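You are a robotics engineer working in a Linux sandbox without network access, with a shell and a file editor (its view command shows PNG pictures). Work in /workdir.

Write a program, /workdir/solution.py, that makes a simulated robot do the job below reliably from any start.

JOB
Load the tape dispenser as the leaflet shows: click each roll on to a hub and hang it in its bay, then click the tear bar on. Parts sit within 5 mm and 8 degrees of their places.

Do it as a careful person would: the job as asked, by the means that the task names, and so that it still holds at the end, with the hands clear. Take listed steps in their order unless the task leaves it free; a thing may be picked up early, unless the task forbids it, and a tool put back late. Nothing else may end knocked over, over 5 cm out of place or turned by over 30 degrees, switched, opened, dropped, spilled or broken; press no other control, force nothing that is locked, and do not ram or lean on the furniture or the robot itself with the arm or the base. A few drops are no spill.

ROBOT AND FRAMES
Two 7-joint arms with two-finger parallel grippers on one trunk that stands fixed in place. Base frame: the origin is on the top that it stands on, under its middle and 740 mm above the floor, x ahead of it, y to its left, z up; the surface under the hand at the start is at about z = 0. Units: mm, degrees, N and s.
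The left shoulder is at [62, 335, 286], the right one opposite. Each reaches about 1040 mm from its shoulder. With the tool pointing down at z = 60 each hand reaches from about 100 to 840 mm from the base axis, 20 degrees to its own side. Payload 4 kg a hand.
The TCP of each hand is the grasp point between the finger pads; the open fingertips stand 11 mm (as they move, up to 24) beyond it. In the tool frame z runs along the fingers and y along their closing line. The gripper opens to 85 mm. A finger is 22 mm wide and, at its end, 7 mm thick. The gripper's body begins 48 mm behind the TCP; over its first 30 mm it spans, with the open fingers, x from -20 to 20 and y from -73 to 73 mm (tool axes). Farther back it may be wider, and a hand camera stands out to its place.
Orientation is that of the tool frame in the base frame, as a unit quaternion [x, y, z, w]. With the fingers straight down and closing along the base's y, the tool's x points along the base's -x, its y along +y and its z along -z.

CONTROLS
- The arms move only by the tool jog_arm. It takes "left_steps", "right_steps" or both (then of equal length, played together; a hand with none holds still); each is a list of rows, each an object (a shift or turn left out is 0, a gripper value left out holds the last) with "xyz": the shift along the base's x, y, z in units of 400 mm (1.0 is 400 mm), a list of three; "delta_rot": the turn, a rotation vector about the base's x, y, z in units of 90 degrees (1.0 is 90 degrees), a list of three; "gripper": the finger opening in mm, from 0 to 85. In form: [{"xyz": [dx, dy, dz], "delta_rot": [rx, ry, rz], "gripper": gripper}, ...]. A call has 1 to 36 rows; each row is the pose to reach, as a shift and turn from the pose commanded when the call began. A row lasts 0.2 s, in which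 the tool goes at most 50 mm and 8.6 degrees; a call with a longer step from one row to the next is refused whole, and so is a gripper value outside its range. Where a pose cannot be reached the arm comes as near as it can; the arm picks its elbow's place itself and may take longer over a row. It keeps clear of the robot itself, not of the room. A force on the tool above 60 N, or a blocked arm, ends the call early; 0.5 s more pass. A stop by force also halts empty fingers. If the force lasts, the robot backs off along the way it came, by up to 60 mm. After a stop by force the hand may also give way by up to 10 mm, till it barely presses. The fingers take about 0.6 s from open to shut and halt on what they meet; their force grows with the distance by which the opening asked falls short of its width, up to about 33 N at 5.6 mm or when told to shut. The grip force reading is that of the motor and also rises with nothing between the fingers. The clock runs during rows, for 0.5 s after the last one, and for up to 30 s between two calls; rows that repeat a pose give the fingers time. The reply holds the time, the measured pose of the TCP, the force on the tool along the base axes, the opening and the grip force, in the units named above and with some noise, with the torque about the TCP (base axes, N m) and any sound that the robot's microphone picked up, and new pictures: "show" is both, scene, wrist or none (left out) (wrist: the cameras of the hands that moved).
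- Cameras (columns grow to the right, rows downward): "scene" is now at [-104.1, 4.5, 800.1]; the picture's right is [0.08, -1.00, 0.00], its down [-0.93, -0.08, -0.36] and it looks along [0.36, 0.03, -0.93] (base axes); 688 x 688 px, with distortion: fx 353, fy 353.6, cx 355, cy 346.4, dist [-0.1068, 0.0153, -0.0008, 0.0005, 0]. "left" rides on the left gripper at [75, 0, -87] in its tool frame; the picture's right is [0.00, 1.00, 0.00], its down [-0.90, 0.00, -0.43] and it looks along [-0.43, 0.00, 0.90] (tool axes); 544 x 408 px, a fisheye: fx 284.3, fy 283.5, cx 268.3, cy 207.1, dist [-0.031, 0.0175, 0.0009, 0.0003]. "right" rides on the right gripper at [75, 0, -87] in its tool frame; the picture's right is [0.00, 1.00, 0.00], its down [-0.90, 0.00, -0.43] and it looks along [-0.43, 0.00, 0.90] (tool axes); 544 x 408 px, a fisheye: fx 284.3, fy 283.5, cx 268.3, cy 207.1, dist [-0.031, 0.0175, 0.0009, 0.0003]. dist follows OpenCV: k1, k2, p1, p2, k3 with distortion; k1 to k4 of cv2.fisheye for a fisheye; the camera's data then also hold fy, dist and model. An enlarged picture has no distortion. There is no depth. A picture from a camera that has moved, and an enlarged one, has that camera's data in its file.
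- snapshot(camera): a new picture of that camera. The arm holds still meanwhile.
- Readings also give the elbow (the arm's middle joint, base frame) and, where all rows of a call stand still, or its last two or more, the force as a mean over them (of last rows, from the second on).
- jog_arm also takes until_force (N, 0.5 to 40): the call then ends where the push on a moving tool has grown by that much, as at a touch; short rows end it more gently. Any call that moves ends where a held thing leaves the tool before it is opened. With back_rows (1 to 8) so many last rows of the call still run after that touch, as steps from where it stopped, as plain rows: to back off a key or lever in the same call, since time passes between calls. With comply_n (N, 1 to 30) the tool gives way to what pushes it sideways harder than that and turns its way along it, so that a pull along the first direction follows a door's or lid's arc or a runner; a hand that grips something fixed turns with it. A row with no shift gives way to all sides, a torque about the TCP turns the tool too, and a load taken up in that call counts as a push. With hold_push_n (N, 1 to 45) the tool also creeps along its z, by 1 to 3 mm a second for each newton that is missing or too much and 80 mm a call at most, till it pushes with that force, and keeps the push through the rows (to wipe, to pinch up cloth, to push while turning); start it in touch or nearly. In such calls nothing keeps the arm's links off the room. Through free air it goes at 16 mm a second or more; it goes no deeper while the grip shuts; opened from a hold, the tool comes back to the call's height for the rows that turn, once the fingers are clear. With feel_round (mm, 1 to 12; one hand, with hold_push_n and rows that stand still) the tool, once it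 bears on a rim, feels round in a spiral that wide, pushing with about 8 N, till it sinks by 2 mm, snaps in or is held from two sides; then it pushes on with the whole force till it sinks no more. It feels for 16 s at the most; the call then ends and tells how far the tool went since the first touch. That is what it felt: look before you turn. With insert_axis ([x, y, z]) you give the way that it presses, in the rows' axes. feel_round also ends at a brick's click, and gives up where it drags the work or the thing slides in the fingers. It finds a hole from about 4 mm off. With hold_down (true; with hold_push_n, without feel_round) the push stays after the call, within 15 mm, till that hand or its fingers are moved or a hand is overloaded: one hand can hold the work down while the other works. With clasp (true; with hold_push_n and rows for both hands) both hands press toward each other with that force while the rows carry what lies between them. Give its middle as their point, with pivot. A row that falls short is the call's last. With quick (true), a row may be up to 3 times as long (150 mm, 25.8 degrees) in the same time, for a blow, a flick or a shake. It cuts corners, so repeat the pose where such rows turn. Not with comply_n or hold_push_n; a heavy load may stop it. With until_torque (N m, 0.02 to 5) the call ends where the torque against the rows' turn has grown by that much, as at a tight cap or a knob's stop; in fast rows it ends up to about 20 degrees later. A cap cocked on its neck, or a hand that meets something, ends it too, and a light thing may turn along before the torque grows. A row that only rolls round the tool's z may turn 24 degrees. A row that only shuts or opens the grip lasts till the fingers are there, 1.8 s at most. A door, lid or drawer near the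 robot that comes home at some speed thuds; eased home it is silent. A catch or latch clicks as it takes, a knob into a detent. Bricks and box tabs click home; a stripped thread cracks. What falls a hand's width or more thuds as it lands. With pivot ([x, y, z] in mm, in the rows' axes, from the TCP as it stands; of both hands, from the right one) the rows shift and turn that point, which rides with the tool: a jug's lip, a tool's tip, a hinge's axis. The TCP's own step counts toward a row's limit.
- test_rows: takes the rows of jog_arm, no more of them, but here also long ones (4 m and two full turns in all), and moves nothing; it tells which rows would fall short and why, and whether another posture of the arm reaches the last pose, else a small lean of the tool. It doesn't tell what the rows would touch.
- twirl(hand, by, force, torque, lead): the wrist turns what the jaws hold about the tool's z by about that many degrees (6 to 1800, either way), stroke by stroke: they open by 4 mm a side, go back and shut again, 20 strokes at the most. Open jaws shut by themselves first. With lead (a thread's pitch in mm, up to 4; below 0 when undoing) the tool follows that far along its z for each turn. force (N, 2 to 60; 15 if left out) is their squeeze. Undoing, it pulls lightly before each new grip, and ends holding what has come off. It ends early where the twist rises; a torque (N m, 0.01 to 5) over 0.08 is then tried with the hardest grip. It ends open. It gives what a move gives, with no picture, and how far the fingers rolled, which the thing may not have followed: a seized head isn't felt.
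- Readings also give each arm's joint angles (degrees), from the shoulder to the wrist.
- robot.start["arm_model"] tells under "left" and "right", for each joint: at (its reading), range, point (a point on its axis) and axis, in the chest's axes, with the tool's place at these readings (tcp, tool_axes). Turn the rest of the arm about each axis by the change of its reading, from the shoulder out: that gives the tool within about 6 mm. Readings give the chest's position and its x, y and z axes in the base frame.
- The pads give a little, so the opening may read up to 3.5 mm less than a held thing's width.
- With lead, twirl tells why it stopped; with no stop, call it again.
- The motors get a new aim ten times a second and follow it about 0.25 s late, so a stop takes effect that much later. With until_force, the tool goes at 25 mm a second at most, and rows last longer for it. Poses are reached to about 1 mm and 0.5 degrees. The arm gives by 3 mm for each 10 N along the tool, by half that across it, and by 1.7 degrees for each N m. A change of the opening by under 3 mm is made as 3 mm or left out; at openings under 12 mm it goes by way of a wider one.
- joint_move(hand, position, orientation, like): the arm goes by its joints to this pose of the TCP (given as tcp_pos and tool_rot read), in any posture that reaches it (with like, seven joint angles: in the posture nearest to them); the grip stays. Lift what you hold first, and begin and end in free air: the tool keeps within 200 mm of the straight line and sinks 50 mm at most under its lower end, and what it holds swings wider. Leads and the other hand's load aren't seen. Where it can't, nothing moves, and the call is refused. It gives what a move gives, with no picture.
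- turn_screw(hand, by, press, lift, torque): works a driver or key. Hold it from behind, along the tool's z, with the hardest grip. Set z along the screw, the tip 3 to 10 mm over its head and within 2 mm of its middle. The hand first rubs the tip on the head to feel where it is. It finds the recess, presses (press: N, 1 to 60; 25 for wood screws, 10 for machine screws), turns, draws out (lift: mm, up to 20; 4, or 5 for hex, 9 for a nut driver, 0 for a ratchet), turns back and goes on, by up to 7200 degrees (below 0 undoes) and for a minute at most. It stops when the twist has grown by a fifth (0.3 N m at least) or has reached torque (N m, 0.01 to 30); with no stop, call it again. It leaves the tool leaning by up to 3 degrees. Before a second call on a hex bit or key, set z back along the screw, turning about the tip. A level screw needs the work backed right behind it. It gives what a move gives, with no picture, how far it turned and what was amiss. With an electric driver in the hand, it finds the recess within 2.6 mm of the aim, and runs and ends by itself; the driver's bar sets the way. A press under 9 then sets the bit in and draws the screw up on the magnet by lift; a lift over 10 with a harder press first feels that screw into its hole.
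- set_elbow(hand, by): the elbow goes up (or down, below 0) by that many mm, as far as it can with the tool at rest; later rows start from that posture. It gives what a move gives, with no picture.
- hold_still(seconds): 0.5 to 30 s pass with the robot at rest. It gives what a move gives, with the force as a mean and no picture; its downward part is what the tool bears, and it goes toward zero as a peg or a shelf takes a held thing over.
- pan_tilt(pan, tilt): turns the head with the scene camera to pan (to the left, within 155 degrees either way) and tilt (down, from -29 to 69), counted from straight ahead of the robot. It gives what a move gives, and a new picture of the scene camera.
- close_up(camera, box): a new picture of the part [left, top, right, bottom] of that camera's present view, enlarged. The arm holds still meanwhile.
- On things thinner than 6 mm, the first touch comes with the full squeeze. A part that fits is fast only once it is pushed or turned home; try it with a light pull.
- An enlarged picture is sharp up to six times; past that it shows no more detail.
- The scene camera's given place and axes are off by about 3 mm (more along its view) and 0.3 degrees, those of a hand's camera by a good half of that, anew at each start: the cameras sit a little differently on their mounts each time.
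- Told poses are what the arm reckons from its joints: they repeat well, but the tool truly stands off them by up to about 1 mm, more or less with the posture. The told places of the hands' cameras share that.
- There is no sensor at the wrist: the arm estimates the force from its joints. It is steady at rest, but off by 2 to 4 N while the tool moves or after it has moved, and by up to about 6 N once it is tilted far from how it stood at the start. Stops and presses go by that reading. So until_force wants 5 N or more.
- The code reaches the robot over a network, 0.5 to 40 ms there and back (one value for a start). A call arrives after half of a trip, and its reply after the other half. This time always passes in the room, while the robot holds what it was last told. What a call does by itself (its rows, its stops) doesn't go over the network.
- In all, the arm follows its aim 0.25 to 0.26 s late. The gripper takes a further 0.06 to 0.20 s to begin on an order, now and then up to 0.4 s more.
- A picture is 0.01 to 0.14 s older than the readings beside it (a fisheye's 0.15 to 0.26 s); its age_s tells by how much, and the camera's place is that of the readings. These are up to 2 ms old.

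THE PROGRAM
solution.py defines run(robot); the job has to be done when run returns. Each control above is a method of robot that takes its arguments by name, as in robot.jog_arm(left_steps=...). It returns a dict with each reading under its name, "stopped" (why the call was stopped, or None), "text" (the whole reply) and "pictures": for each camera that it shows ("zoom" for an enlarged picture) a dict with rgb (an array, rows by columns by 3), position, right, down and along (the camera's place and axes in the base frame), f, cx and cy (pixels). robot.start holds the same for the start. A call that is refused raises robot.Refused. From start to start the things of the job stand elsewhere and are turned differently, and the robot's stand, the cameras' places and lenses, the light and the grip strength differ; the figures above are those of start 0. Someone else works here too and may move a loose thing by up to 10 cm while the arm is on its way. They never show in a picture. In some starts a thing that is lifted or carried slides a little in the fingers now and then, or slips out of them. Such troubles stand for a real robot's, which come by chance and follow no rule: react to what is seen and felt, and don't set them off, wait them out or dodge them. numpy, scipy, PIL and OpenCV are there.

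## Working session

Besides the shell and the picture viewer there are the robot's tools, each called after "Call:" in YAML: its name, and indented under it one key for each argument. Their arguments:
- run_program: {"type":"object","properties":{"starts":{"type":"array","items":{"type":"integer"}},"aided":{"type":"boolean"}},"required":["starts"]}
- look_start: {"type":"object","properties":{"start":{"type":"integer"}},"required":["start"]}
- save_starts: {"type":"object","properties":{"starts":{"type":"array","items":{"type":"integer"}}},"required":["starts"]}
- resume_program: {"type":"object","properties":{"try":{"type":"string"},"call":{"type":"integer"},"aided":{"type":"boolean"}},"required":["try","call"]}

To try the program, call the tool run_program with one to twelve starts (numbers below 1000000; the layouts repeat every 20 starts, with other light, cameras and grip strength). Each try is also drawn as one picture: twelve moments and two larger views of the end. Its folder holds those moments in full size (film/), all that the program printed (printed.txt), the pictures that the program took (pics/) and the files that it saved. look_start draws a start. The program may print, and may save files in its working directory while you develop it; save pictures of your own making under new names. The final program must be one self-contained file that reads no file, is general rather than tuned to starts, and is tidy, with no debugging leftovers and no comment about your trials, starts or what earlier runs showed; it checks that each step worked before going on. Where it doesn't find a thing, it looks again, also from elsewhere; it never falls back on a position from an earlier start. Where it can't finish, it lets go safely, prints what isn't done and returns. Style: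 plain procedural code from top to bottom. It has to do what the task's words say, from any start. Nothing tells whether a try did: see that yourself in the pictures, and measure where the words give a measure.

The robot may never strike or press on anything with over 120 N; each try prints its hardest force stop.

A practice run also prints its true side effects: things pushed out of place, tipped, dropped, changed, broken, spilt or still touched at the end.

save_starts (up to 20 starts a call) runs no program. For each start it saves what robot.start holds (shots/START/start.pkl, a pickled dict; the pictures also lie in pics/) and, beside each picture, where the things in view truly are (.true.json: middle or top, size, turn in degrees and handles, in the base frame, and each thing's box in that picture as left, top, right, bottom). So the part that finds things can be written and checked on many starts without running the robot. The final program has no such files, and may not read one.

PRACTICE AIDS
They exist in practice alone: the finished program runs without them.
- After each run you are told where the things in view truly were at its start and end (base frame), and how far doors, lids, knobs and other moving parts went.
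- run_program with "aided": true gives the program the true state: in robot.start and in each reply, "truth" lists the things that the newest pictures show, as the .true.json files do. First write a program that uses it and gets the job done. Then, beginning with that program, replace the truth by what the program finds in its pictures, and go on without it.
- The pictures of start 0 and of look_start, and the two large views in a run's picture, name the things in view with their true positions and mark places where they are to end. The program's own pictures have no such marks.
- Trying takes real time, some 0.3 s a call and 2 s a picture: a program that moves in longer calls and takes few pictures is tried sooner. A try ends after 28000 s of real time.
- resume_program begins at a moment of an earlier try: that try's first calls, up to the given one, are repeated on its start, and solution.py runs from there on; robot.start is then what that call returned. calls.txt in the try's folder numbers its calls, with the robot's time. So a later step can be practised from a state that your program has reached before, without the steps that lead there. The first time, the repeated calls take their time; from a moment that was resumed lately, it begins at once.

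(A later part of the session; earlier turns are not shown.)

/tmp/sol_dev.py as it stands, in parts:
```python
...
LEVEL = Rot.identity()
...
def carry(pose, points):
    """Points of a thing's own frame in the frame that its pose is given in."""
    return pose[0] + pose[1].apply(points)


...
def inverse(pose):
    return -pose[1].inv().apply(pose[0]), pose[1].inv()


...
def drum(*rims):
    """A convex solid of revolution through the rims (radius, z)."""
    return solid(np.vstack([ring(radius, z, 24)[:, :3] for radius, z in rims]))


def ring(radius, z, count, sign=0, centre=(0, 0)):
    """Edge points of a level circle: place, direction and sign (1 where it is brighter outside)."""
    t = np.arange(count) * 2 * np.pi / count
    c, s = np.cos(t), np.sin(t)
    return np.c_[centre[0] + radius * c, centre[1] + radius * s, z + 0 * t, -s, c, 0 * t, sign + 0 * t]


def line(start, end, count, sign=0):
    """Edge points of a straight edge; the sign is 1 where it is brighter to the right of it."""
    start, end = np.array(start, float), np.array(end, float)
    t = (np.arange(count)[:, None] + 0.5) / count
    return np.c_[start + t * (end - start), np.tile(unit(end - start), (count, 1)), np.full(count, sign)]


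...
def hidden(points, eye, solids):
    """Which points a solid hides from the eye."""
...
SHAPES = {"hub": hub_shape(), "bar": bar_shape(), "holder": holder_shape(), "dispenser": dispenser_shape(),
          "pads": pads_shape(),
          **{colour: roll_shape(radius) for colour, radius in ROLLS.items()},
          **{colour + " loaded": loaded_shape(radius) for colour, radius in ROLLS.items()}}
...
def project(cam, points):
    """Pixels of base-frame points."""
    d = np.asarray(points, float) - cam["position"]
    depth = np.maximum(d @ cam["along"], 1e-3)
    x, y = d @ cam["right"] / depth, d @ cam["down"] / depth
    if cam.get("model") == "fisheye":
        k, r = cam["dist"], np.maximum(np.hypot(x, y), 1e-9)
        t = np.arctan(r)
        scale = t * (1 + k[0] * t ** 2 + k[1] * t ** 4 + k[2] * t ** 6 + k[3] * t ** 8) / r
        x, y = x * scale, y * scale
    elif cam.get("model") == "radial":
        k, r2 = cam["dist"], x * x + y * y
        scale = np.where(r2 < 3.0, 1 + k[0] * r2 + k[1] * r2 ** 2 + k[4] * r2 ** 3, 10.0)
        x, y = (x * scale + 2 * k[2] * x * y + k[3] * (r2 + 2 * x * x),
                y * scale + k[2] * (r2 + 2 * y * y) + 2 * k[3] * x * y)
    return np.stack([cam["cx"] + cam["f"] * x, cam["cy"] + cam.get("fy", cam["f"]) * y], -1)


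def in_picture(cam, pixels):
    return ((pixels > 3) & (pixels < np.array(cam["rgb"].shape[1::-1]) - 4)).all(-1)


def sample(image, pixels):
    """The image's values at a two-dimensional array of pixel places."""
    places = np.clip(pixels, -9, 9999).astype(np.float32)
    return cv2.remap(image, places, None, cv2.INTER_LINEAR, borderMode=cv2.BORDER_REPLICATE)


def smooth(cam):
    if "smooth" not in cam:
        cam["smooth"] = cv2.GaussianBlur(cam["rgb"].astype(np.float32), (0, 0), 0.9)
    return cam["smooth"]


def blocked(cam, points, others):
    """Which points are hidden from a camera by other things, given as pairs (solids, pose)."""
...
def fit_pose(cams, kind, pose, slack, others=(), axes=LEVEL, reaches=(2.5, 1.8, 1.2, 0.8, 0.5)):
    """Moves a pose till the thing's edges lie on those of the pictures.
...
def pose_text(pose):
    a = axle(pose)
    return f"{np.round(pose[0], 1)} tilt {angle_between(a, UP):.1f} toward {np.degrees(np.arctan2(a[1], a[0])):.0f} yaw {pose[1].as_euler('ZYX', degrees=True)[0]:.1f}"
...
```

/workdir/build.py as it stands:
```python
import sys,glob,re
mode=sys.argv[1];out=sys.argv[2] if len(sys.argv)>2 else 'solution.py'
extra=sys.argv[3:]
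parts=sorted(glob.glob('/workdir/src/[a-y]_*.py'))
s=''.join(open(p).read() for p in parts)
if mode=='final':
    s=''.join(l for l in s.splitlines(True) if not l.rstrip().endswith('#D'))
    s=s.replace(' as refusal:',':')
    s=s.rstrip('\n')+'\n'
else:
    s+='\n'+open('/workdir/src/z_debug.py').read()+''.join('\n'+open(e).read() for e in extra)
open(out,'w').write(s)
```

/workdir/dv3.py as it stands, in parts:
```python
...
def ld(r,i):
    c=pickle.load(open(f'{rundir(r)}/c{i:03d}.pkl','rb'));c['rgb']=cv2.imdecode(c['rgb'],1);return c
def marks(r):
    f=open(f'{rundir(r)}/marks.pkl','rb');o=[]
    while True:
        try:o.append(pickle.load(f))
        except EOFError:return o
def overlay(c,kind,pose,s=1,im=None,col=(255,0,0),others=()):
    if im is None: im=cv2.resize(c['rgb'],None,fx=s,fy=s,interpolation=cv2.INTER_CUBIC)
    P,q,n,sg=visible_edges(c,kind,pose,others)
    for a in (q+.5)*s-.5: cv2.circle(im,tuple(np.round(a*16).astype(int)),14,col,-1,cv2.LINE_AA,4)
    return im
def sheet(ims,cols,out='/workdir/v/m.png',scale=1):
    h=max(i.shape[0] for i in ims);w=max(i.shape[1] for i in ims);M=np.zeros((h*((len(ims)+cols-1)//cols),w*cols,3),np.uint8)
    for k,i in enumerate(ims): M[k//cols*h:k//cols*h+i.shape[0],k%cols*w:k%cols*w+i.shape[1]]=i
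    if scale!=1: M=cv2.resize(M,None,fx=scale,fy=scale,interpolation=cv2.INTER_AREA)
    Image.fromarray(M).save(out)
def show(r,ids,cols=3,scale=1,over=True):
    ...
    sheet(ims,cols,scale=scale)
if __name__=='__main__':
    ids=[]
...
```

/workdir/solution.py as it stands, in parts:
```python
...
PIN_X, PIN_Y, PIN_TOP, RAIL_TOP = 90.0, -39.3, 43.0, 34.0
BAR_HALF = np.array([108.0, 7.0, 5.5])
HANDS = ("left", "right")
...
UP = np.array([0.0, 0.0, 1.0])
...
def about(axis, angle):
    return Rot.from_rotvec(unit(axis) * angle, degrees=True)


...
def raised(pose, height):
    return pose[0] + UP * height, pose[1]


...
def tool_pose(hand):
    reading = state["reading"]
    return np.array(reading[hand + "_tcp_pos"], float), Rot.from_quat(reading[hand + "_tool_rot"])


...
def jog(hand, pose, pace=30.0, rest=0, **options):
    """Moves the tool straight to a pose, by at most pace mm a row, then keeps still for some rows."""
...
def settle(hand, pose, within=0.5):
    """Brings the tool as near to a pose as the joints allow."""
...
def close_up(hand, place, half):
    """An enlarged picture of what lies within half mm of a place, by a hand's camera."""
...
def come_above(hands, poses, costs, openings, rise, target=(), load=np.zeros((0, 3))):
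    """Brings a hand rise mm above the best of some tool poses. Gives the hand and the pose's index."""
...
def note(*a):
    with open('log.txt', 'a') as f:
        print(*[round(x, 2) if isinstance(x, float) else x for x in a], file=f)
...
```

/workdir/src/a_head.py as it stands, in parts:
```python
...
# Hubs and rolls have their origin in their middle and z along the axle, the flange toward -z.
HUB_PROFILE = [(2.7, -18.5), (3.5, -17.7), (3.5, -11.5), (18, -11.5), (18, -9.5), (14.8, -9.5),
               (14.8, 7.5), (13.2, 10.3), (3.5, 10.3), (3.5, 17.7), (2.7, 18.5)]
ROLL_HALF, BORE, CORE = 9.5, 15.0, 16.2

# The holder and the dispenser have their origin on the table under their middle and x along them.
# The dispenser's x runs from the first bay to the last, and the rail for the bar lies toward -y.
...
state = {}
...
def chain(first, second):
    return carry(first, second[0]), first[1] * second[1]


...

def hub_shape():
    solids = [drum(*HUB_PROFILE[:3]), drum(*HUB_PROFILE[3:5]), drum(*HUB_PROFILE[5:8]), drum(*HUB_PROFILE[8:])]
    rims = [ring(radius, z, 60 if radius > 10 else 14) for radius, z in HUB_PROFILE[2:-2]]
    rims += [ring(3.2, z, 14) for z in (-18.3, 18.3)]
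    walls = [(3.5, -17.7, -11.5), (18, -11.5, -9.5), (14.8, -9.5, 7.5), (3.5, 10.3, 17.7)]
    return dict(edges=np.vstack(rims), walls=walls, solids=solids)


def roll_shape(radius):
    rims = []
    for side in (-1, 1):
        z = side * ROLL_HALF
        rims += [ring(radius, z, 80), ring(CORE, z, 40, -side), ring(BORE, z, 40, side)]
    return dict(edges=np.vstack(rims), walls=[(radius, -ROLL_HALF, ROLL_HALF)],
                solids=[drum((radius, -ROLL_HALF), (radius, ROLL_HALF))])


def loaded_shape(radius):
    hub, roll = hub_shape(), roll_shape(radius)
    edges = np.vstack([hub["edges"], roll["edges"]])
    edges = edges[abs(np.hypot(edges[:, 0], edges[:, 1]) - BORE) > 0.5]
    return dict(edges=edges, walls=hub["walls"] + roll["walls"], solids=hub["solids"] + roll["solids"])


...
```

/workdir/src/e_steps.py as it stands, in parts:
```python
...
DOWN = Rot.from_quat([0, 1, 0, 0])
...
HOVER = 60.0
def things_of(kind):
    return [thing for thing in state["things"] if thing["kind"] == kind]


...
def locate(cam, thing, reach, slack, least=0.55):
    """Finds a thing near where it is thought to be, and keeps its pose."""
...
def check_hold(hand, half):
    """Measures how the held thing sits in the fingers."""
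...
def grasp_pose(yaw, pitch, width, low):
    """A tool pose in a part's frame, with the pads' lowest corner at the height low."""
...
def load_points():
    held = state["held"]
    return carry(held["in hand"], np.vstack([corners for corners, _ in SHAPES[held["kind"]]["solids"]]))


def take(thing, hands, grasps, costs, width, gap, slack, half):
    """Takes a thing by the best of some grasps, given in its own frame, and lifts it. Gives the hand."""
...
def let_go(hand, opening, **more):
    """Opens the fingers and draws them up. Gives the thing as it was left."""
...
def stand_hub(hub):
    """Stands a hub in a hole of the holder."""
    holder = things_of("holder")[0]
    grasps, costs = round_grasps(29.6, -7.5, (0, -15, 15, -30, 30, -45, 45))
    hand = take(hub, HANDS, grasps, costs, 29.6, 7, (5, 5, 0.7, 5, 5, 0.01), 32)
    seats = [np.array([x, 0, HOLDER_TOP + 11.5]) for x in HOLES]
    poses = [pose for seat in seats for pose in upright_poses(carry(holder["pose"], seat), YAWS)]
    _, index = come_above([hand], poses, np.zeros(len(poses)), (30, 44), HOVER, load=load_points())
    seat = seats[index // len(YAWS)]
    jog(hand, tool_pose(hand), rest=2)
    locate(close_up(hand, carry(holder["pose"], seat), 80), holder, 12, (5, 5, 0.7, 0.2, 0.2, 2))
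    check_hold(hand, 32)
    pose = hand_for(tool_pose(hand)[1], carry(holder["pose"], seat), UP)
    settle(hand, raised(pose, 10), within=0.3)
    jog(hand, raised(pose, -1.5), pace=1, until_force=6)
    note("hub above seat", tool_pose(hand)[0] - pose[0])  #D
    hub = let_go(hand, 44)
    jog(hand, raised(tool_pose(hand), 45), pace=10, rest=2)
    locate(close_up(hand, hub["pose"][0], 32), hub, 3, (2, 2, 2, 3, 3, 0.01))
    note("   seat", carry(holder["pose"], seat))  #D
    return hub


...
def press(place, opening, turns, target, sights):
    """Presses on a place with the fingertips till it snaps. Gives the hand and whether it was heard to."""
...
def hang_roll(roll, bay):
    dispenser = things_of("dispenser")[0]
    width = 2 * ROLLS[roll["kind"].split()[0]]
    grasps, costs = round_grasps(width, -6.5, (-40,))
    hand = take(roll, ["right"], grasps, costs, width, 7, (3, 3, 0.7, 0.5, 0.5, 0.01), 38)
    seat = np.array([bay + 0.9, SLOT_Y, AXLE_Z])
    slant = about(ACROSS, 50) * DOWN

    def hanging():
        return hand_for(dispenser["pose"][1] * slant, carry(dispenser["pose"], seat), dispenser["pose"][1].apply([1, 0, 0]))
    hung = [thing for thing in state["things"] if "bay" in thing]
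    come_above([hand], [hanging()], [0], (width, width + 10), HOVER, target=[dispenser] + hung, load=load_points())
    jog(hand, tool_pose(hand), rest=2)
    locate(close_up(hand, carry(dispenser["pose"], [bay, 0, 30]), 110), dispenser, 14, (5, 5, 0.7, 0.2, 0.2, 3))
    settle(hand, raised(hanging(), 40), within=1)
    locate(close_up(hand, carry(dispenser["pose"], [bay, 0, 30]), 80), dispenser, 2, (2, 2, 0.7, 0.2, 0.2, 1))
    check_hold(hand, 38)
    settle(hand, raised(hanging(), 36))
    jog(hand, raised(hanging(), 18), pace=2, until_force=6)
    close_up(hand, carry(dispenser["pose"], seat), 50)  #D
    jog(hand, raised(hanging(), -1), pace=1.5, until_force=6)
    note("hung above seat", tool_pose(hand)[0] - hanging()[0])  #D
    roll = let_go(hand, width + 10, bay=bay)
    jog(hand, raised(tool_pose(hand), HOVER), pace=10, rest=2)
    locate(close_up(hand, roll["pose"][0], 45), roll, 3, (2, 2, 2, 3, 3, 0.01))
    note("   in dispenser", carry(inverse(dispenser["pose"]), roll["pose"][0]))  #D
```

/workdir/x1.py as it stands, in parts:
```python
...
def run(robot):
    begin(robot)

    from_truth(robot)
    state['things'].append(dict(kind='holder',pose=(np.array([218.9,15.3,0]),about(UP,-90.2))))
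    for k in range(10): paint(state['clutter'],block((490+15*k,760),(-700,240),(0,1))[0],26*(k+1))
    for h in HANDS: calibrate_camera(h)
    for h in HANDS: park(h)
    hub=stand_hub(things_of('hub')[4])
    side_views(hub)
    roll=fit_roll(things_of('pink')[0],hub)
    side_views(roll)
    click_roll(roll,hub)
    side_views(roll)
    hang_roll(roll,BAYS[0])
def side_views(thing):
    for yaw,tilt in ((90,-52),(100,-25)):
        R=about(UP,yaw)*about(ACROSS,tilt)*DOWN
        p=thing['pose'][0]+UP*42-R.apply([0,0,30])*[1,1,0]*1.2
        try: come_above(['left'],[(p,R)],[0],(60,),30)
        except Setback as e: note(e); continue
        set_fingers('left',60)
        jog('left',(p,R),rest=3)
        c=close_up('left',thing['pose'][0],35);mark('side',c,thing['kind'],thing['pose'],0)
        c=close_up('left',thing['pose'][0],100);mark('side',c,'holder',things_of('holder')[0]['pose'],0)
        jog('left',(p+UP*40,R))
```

View /workdir/v/m.png

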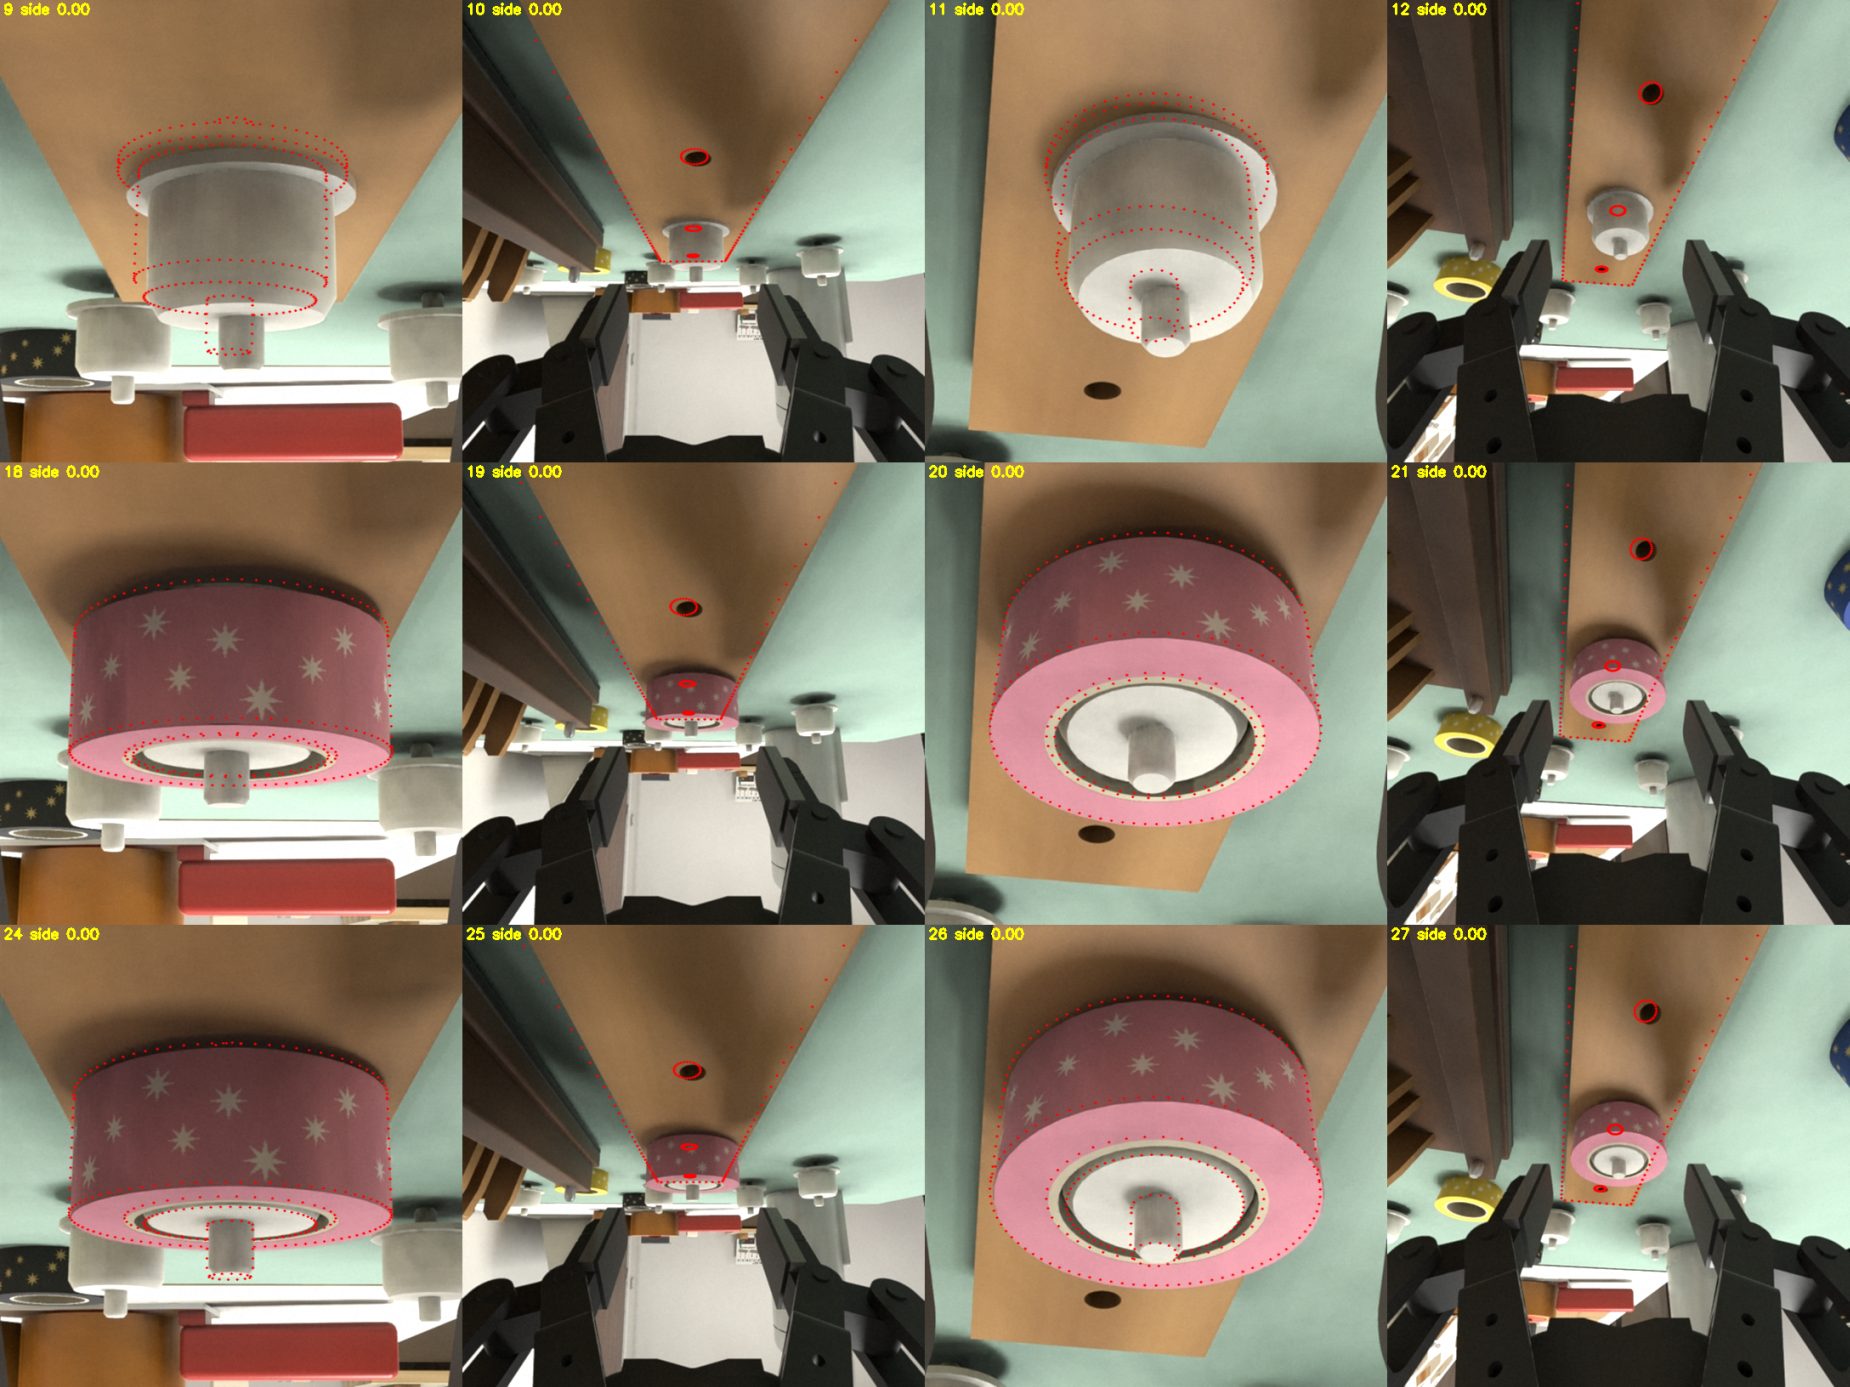

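```bash
cd /workdir && cat > gfit2.py <<'EOF'
exec(open('/workdir/dv3.py').read().split("if __name__")[0])
def gaps_at(cam,pts,dirs,reach):
    px=project(cam,pts);w=project(cam,pts+.2*dirs)-px;n=w[:,::-1]*[-1,1]/np.linalg.norm(w,axis=1)[:,None]
    mo=np.stack([((project(cam,pts+.1*a)-px)*n).sum(1)*10 for a in np.eye(3)],1)
    sc=np.median(np.linalg.norm(mo,axis=1));span=int(max(3,reach*sc+1));st=np.arange(-span-1,span+2)
    col=sample(smooth(cam),px[:,None]+st[:,None]*n[:,None]);s=np.linalg.norm(col[:,2:]-col[:,:-2],axis=-1)
    mid,b,a=s[:,1:-1],s[:,:-2],s[:,2:];pk=np.where((mid>=b)&(mid>a),mid,0)
    k=(np.sqrt(pk)*np.exp(-.7*(st[2:-2]/span)**2)).argmax(1);i=np.arange(len(k))
    g=st[2:-2][k]+np.clip(.5*(a[i,k]-b[i,k])/np.maximum(2*mid[i,k]-b[i,k]-a[i,k],1e-6),-.5,.5)
    return g/sc,mo/sc,np.clip((pk[i,k]-3)/10,0,1)*in_picture(cam,px)
def edges_of(shape,eye):
    e=[shape['edges']]
    for r,lo,hi in shape['walls']:
        if np.hypot(*eye[:2])>r+5:
            for sd in(-1,1):
                a=np.arctan2(eye[1],eye[0])+sd*np.arccos(r/np.hypot(*eye[:2]));e.append(line([r*np.cos(a),r*np.sin(a),lo],[r*np.cos(a),r*np.sin(a),hi],int(8 if hi0(lo,hi) else 2)))
    return np.vstack(e)
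def hi0(lo,hi): return hi-lo>4
def geofit(make,P,sig,groups,reaches=(1.5,1,.8,.6,.5,.4,.3,.3)):
    """groups: list of dict(cams,pose,slack,make(optional),others)"""
    names=list(P);x0=np.array([P[k] for k in names],float);x=x0.copy();sg=np.array([sig.get(k,1.) for k in names]);n=len(x);N=n+6*len(groups)
    moved=np.zeros(N)
    S=np.r_[sg,np.concatenate([np.r_[g['slack'][:3],np.radians(g['slack'][3:])] for g in groups])]
    for reach in reaches:
        A=[];b=[];w=[]
        for gi,g in enumerate(groups):
            mk=g.get('make',make);sh=mk(dict(zip(names,x)));shs=[mk(dict(zip(names,x+.01*np.eye(n)[j]))) for j in range(n)]
            for c in g['cams']:
                pose=g['pose'];eye=carry(inverse(pose),c['position']);e=edges_of(sh,eye)
                pts=carry(pose,e[:,:3]);v=~hidden(e[:,:3],eye,sh['solids'])&~blocked(c,pts,c.get('own',[])+g.get('others',[]))
                gp,mo,cl=gaps_at(c,pts[v],pose[1].apply(e[v,3:6]),reach)
                J=np.zeros((v.sum(),N))
                for j in range(n): J[:,j]=(pose[1].apply((edges_of(shs[j],eye)-e)[v,:3]*100)*mo).sum(1)
                J[:,n+6*gi:n+6*gi+6]=np.c_[mo,np.cross(pts[v]-pose[0],mo)]
                A.append(J);b.append(gp);w.append(cl)
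        A=np.vstack(A)*S;b=np.concatenate(b);w=np.concatenate(w);st=np.zeros(N)
        for wd in(1,1,.5,.5,.3,.3):
            ww=25*w/(1+((b-A@st)/max(wd*reach,.12))**2)**2
            H=A.T@(A*ww[:,None])+np.eye(N);st=np.linalg.solve(H,A.T@(ww*b)-moved)
        moved+=st;ch=st*S;x+=ch[:n]
        for gi,g in enumerate(groups):
            d=ch[n+6*gi:n+6*gi+6];g['pose']=(g['pose'][0]+d[:3],Rot.from_rotvec(d[3:])*g['pose'][1])
    sd=np.sqrt(np.diag(np.linalg.inv(H)))*S
    print(' '.join(f'{k}={v:.2f}±{s:.2f}' for k,v,s in zip(names,x,sd)));print('inl',np.mean(abs(b-A@st)[w>.3]<.2))
    for g in groups: print(pose_text(g['pose']))
    return dict(zip(names,x))
def mpose(r,i): return [m for m in marks(r) if m[0]==i][-1][3]
EOF
cat > /tmp/t.py <<'EOF'
exec(open('/workdir/gfit2.py').read())
def mk(p):
    prof=[(p['rt'],-18.5),(p['rs'],-17.7),(p['rs'],p['f0']),(p['rf'],p['f0']),(p['rf'],p['f1']),(p['rb'],p['f1']),(p['rb'],p['zc']),(p['rc'],p['zt']),(p['rs'],p['zt']),(p['rs'],p['zs']),(p['rt'],p['ze'])]
    solids=[drum(*prof[:3]),drum(*prof[3:5]),drum(*prof[5:8]),drum(*prof[8:])]
    rims=[ring(r,z,60 if r>10 else 20) for r,z in prof[3:9]+prof[10:]]
    return dict(edges=np.vstack(rims),walls=[(p['rf'],p['f0'],p['f1']),(p['rb'],p['f1'],p['zc']),(p['rs'],p['zt'],p['zs'])],solids=solids)
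P=dict(rt=2.7,rs=3.5,f0=-11,rf=18,f1=-9.5,rb=14.6,zc=7.5,rc=13.2,zt=10.3,zs=17.7,ze=18.5)
r='010'
side=[ld(r,9),ld(r,11)]
SHAPES['t']=mk(P)
p=mpose(r,9);p=(p[0]+[-1.5,0,2.5],LEVEL)
p,sh=fit_pose(side,'t',p,(3,3,3,2,2,.01));print(pose_text(p),sh)
groups=[dict(cams=side,pose=p,slack=(1,1,1,1,1,.001)),
 dict(cams=[ld(r,3),ld(r,4)],pose=(mpose(r,4)[0]*[1,1,0]+[0,0,18.5],LEVEL),slack=(1,1,.3,.1,.1,.001)),
 dict(cams=[ld(r,8)],pose=(mpose(r,8)[0]+[-.5,0,1.5],LEVEL),slack=(1,1,2,1,1,.001))]
P=geofit(mk,P,dict(ze=.01),groups)
SHAPES['t']=mk(P)
hp=mpose(r,10);hp,sh=fit_pose([ld(r,10),ld(r,12)],'holder',hp,(2,2,2,.3,.3,1));print('holder',pose_text(hp),sh)
sheet([overlay(c,'t',g['pose'],s=2)[150:950,150:950] for g in groups[:2] for c in g['cams']],2)
EOF
python3 /tmp/t.py
```

```text
[213.7  88.2  27.2] tilt 0.3 toward 50 yaw -0.0 0.6549019607843137
rt=2.72±0.03 rs=3.52±0.03 f0=-10.33±0.07 rf=17.97±0.02 f1=-8.38±0.05 rb=14.58±0.02 zc=7.51±0.09 rc=12.78±0.02 zt=10.55±0.05 zs=17.70±1.00 ze=18.50±0.01
inl 0.9307432432432432
[213.8  87.3  27.1] tilt 0.1 toward 18 yaw 0.0
[ 414.4 -138.1   18.7] tilt 0.1 toward 40 yaw -0.0
[214.2  87.3  26.3] tilt 0.2 toward 35 yaw -0.0
holder [214.1  20.    0.7] tilt 0.1 toward 23 yaw -90.3 0.6806451612903226
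```

View /workdir/v/m.png

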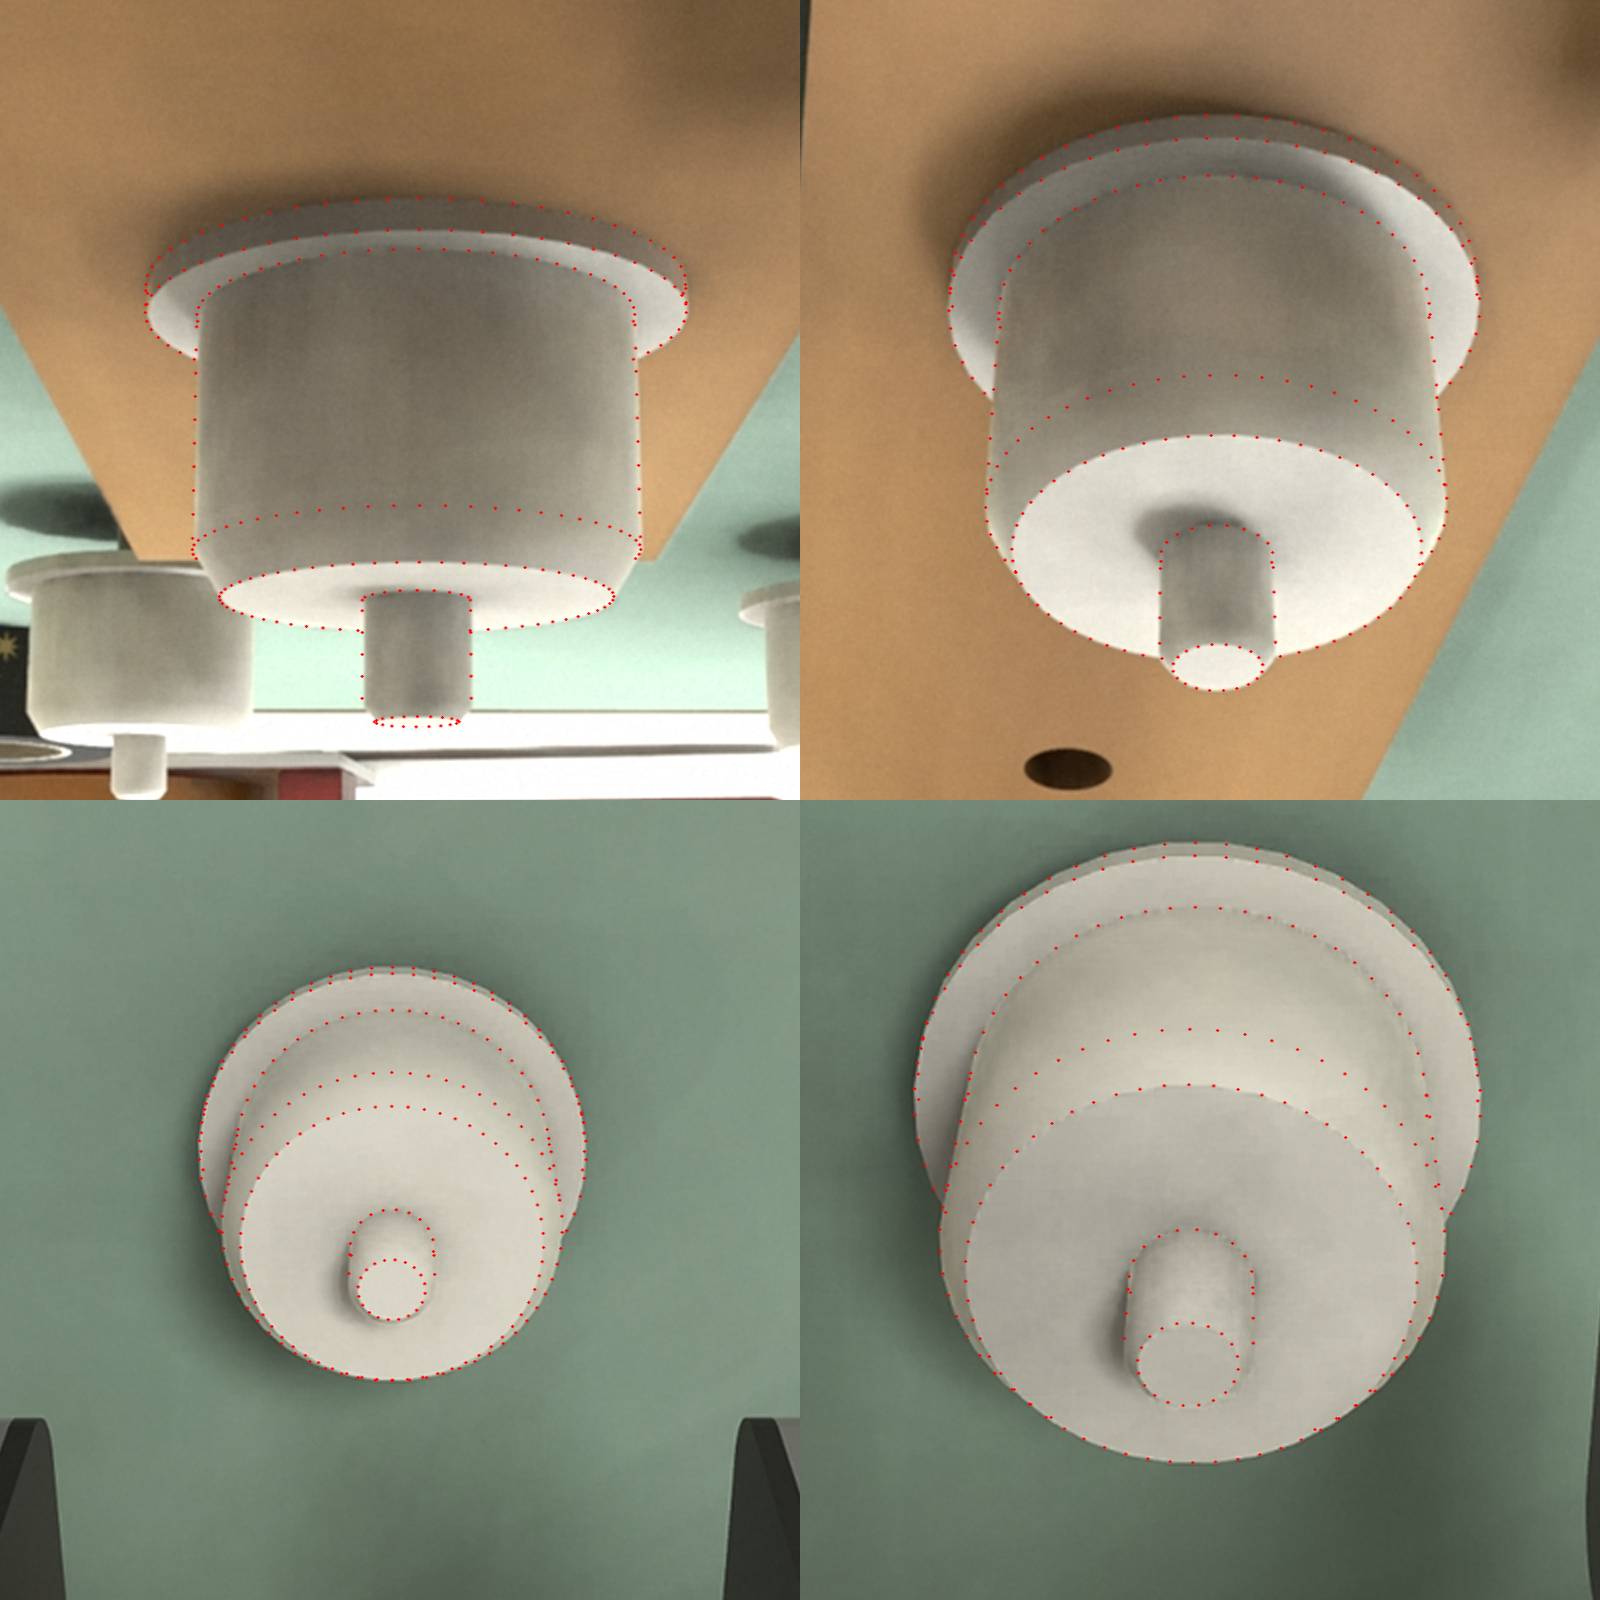

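```bash
cd /workdir && python3 - <<'EOF'
s=open('src/a_head.py').read()
a=s.index("HUB_PROFILE =");b=s.index("ROLL_HALF,")
s=s[:a]+'''HUB_PROFILE = [(2.7, -18.5), (3.5, -17.7), (3.5, -10.5), (18, -10.5), (18, -8.5), (14.6, -8.5),
               (14.6, 7.5), (12.8, 10.5), (3.5, 10.5), (3.5, 17.7), (2.7, 18.5)]
'''+s[b:]
a=s.index("def hub_shape");b=s.index("def roll_shape")
s=s[:a]+'''def hub_shape(shift=0.0):
    profile = [(radius, z + shift) for radius, z in HUB_PROFILE]
    solids = [drum(*profile[:3]), drum(*profile[3:5]), drum(*profile[5:8]), drum(*profile[8:])]
    rims = [ring(radius, z, 60 if radius > 10 else 18) for radius, z in profile[:1] + profile[2:-2] + profile[-1:]]
    walls = [(*low, high[1]) for low, high in zip(profile, profile[1:]) if low[0] == high[0]]
    return dict(edges=np.vstack(rims), walls=walls, solids=solids)


'''+s[b:]
s=s.replace("hub, roll = hub_shape(), roll_shape(radius)","hub, roll = hub_shape(-ROLL_SEAT), roll_shape(radius)")
s=s.replace("ROLL_HALF, BORE, CORE = 9.5, 15.0, 16.2\n","ROLL_HALF, BORE, CORE = 9.5, 15.0, 16.2\nROLL_SEAT = 1.0  # how far a clicked roll's middle lies along the axle from its hub's\n")
s=s.replace("    edges = edges[abs(np.hypot(edges[:, 0], edges[:, 1]) - BORE) > 0.5]\n","")
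open('src/a_head.py','w').write(s)
EOF
cat > /tmp/t.py <<'EOF'
exec(open('/workdir/gfit2.py').read())
def mk(p):
    rims=[ring(p['r'],z,80) for z in(-p['h'],p['h'])]+[ring(p['core'],p['h'],40),ring(p['bore'],p['h'],40)]
    return dict(edges=np.vstack(rims),walls=[(p['r'],-p['h'],p['h'])],solids=[drum((p['r'],-p['h']),(p['r'],p['h']))])
P=dict(r=24.5,h=9.5,core=16.2,bore=15)
r='010'
groups=[dict(cams=[ld(r,i) for i in ids],pose=mpose(r,ids[-1]),slack=(1,1,1,1,1,.001)) for ids in((18,20),(24,26),(13,14),(28,29))]
P=geofit(mk,P,{},groups)
state['verbose']=1
for i in (23,28,29,30,33,35):
    c=ld(r,i);p,sh=fit_pose([c],'pink loaded',mpose(r,i),(2,2,2,3,3,3));print(i,pose_text(p),sh, chain(inverse(c['tool']),p)[0])
show(r,range(28,36),4,.85)
EOF
python3 /tmp/t.py
```

```text
r=24.34±0.02 h=9.46±0.01 core=14.88±0.02 bore=14.88±0.02
inl 0.9468277945619336
[212.3  86.7  29.7] tilt 0.2 toward 9 yaw 59.9
[213.   87.9  28.3] tilt 0.2 toward -36 yaw 59.9
[ 311.2 -173.9   10.6] tilt 0.1 toward -78 yaw 0.0
[213.5  88.2  28.1] tilt 0.2 toward 41 yaw 59.9
23 [213.5  87.9  27.5] tilt 0.2 toward 41 yaw 59.9 0.9727891156462585 [-1.51  3.92 66.81]
28 [213.2  88.3  27.8] tilt 0.2 toward -36 yaw 59.9 0.9676375404530745 [42.2  -0.58 64.73]
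29 [213.2  87.9  27.8] tilt 0.1 toward -22 yaw 59.9 0.9901639344262295 [19.58  0.33 38.41]
30 [212.8  87.8  87.7] tilt 0.1 toward -34 yaw 59.9 0.9539473684210527 [ 3.07  0.02 19.7 ]
33 [338.3  93.   84.8] tilt 89.9 toward -96 yaw 174.1 0.9375 [ 3.01 -0.   19.82]
35 [338.8  92.4  45.1] tilt 90.3 toward -95 yaw 175.1 0.6498516320474778 [-41.85   0.08  59.46]
```

View /workdir/v/m.png

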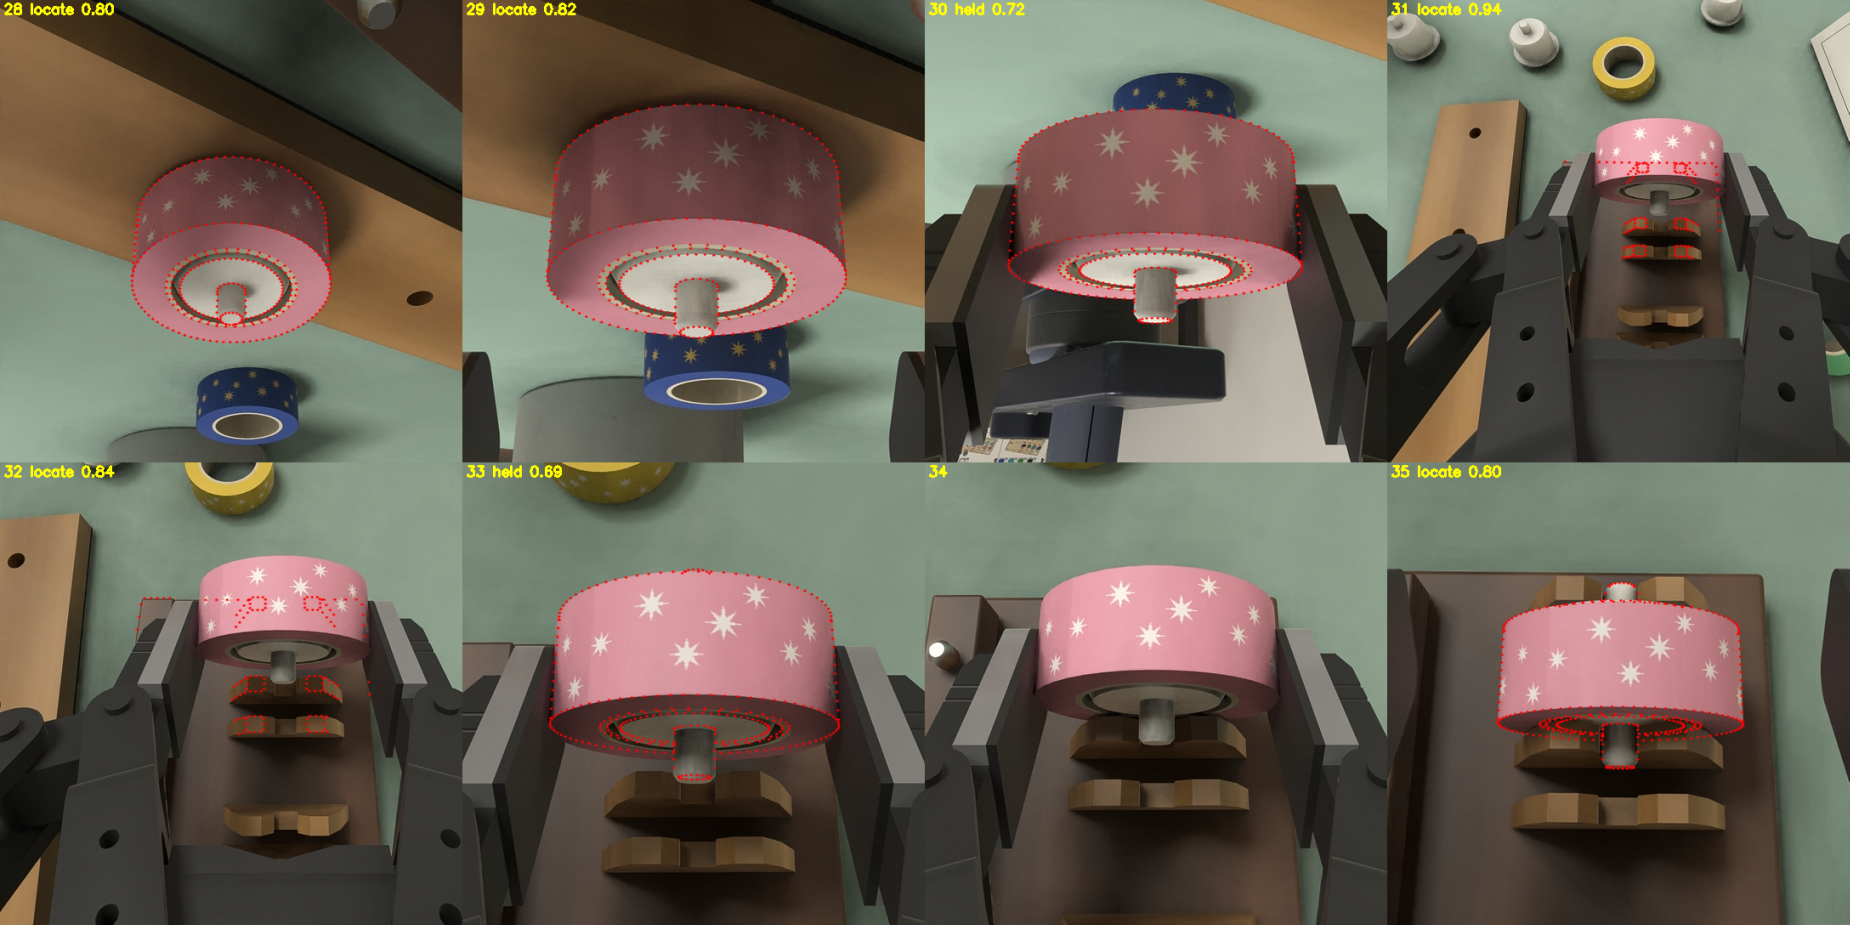

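```bash
cd /workdir && cat >> src/e_steps.py <<'EOF'


def set_bar(bar):
    dispenser = things_of("dispenser")[0]
    pitches = (0, -15, 15, -30, 30)
    grasps = [grasp_pose(yaw, pitch, 14, -3.0) for pitch in pitches for yaw in (0, 180)]
    hand = take(bar, HANDS, grasps, np.repeat(np.abs(pitches), 2) / 5, 14, 8, (5, 5, 0.7, 0.5, 0.3, 3), 120)
    seats = [(np.array([0, PIN_Y, RAIL_TOP + BAR_HALF[2]]), about(UP, yaw)) for yaw in (0, 180)]

    def seated(seat):
        return chain(chain(dispenser["pose"], seat), inverse(state["held"]["in hand"]))
    hung = [thing for thing in state["things"] if "bay" in thing]
    _, index = come_above([hand], [seated(seat) for seat in seats], [0, 0], (14, 20), HOVER, target=[dispenser] + hung, load=load_points())
    seat = seats[index]
    jog(hand, tool_pose(hand), rest=2)
    locate(close_up(hand, carry(dispenser["pose"], seat[0]), 140), dispenser, 14, (5, 5, 0.7, 0.2, 0.2, 3))
    settle(hand, raised(seated(seat), 30), within=1)
    locate(close_up(hand, carry(dispenser["pose"], seat[0]), 140), dispenser, 2, (2, 2, 0.7, 0.2, 0.2, 1))
    check_hold(hand, 120)
    settle(hand, raised(seated(seat), 13))
    for x in (-90, 90):  #D
        close_up(hand, carry(dispenser["pose"], [x, PIN_Y, 45]), 30)  #D
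    jog(hand, raised(seated(seat), -1), pace=1, until_force=8)
    note("bar above seat", tool_pose(hand)[0] - seated(seat)[0])  #D
    bar = let_go(hand, 21)
    jog(hand, raised(tool_pose(hand), 50), pace=10, rest=2)
    return bar


def click_bar(bar):
    dispenser = things_of("dispenser")[0]
    hung = [thing for thing in state["things"] if "bay" in thing]
    for x in (-PIN_X, PIN_X):
        def sights(hand):
            locate(close_up(hand, carry(dispenser["pose"], [x, PIN_Y, 45]), 60), bar, 4, (3, 3, 2, 2, 1, 1))
            note("   in dispenser", carry(inverse(dispenser["pose"]), bar["pose"][0]))  #D
        turns = [dispenser["pose"][1] * about(UP, yaw) * DOWN for yaw in (0, 180)]
        hand, snapped = press(lambda: carry(dispenser["pose"], [x, PIN_Y, RAIL_TOP + 13]), 0, turns, [dispenser, bar] + hung, sights)
        sights(hand)
EOF
python3 - <<'EOF'
s=open('/workdir/src/e_steps.py').read()
s=s.replace("HOLDER_TOP + 11.5","HOLDER_TOP + 10.5").replace("29.6, -7.5","29.2, -6.5").replace("29.6, 7,","29.2, 7,").replace("bay + 0.9","bay + ROLL_SEAT")
open('/workdir/src/e_steps.py','w').write(s)
s=open('/workdir/x1.py').read()
a=s.index("    hub=stand_hub");b=s.index("def side_views")
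s=s[:a]+'''    bar=set_bar(things_of('bar')[0])
    click_bar(bar)
'''
open('/workdir/x1.py','w').write(s)
EOF
python3 build.py dev solution.py x1.py
```

```text
(no output)
```

Call:
run_program:
  starts: [4]
  aided: true

```text
start 4: the program ran to its end; ended at 75 s after 56 calls; force stops 0; side effects: none; picture: runs/011_start4/film.png
truly, at the start (base frame, mm): tape dispenser middle [317.0, 12.0, 27.0], turned -95.0 degrees; tape hub middle [248.0, 232.0, 19.0], turned -117.0 degrees; tape hub middle [149.0, 246.0, 19.0], turned -103.0 degrees; tape hub middle [405.0, 260.0, 19.0], turned 147.0 degrees; tape hub middle [109.0, 169.0, 19.0], turned 9.0 degrees; tape hub middle [415.0, -138.0, 19.0], turned 178.0 degrees; pink starry tape roll middle [312.0, -174.0, 10.0], turned -80.0 degrees; yellow starry tape roll middle [319.0, 205.0, 10.0], turned -93.0 degrees; green starry tape roll middle [424.0, 27.0, 10.0], turned -31.0 degrees; blue starry tape roll middle [101.0, 16.0, 10.0], turned 179.0 degrees; black starry tape roll middle [288.0, 340.0, 10.0], turned 39.0 degrees; copper tear bar middle [309.0, -232.0, 6.0], turned -180.0 degrees; tape leaflet middle [578.0, 17.0, 133.0], turned -88.0 degrees; letter e block middle [429.0, -352.0, 12.0], turned -92.0 degrees; letter r block middle [367.0, -352.0, 12.0], turned -90.0 degrees; red line lock middle [305.0, -352.0, 10.0], turned -90.0 degrees
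truly, at the end (base frame, mm): tape dispenser middle [317.0, 12.0, 27.0], turned -95.0 degrees; tape hub middle [248.0, 232.0, 19.0], turned -117.0 degrees; tape hub middle [149.0, 246.0, 19.0], turned -103.0 degrees; tape hub middle [405.0, 260.0, 19.0], turned 147.0 degrees; tape hub middle [109.0, 169.0, 19.0], turned 9.0 degrees; tape hub middle [415.0, -138.0, 19.0], turned 178.0 degrees; pink starry tape roll middle [312.0, -174.0, 10.0], turned -80.0 degrees; yellow starry tape roll middle [319.0, 205.0, 10.0], turned -93.0 degrees; green starry tape roll middle [424.0, 27.0, 10.0], turned -31.0 degrees; blue starry tape roll middle [101.0, 16.0, 10.0], turned 179.0 degrees; black starry tape roll middle [288.0, 340.0, 10.0], turned 39.0 degrees; copper tear bar middle [277.0, 16.0, 41.0], turned 84.0 degrees; hub holder middle [215.0, 20.0, 8.0], turned -90.0 degrees; red line lock middle [243.0, -352.0, 10.0], turned -90.0 degrees; red line lock middle [305.0, -352.0, 10.0], turned -90.0 degrees; figure two block middle [181.0, -352.0, 12.0], turned -92.0 degrees
truly, parts that move: brown carton right wall turns from 90 (shut) to 0 (open) degrees: 2 at the start, 2 to 2 on the way, 2 at the end
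```

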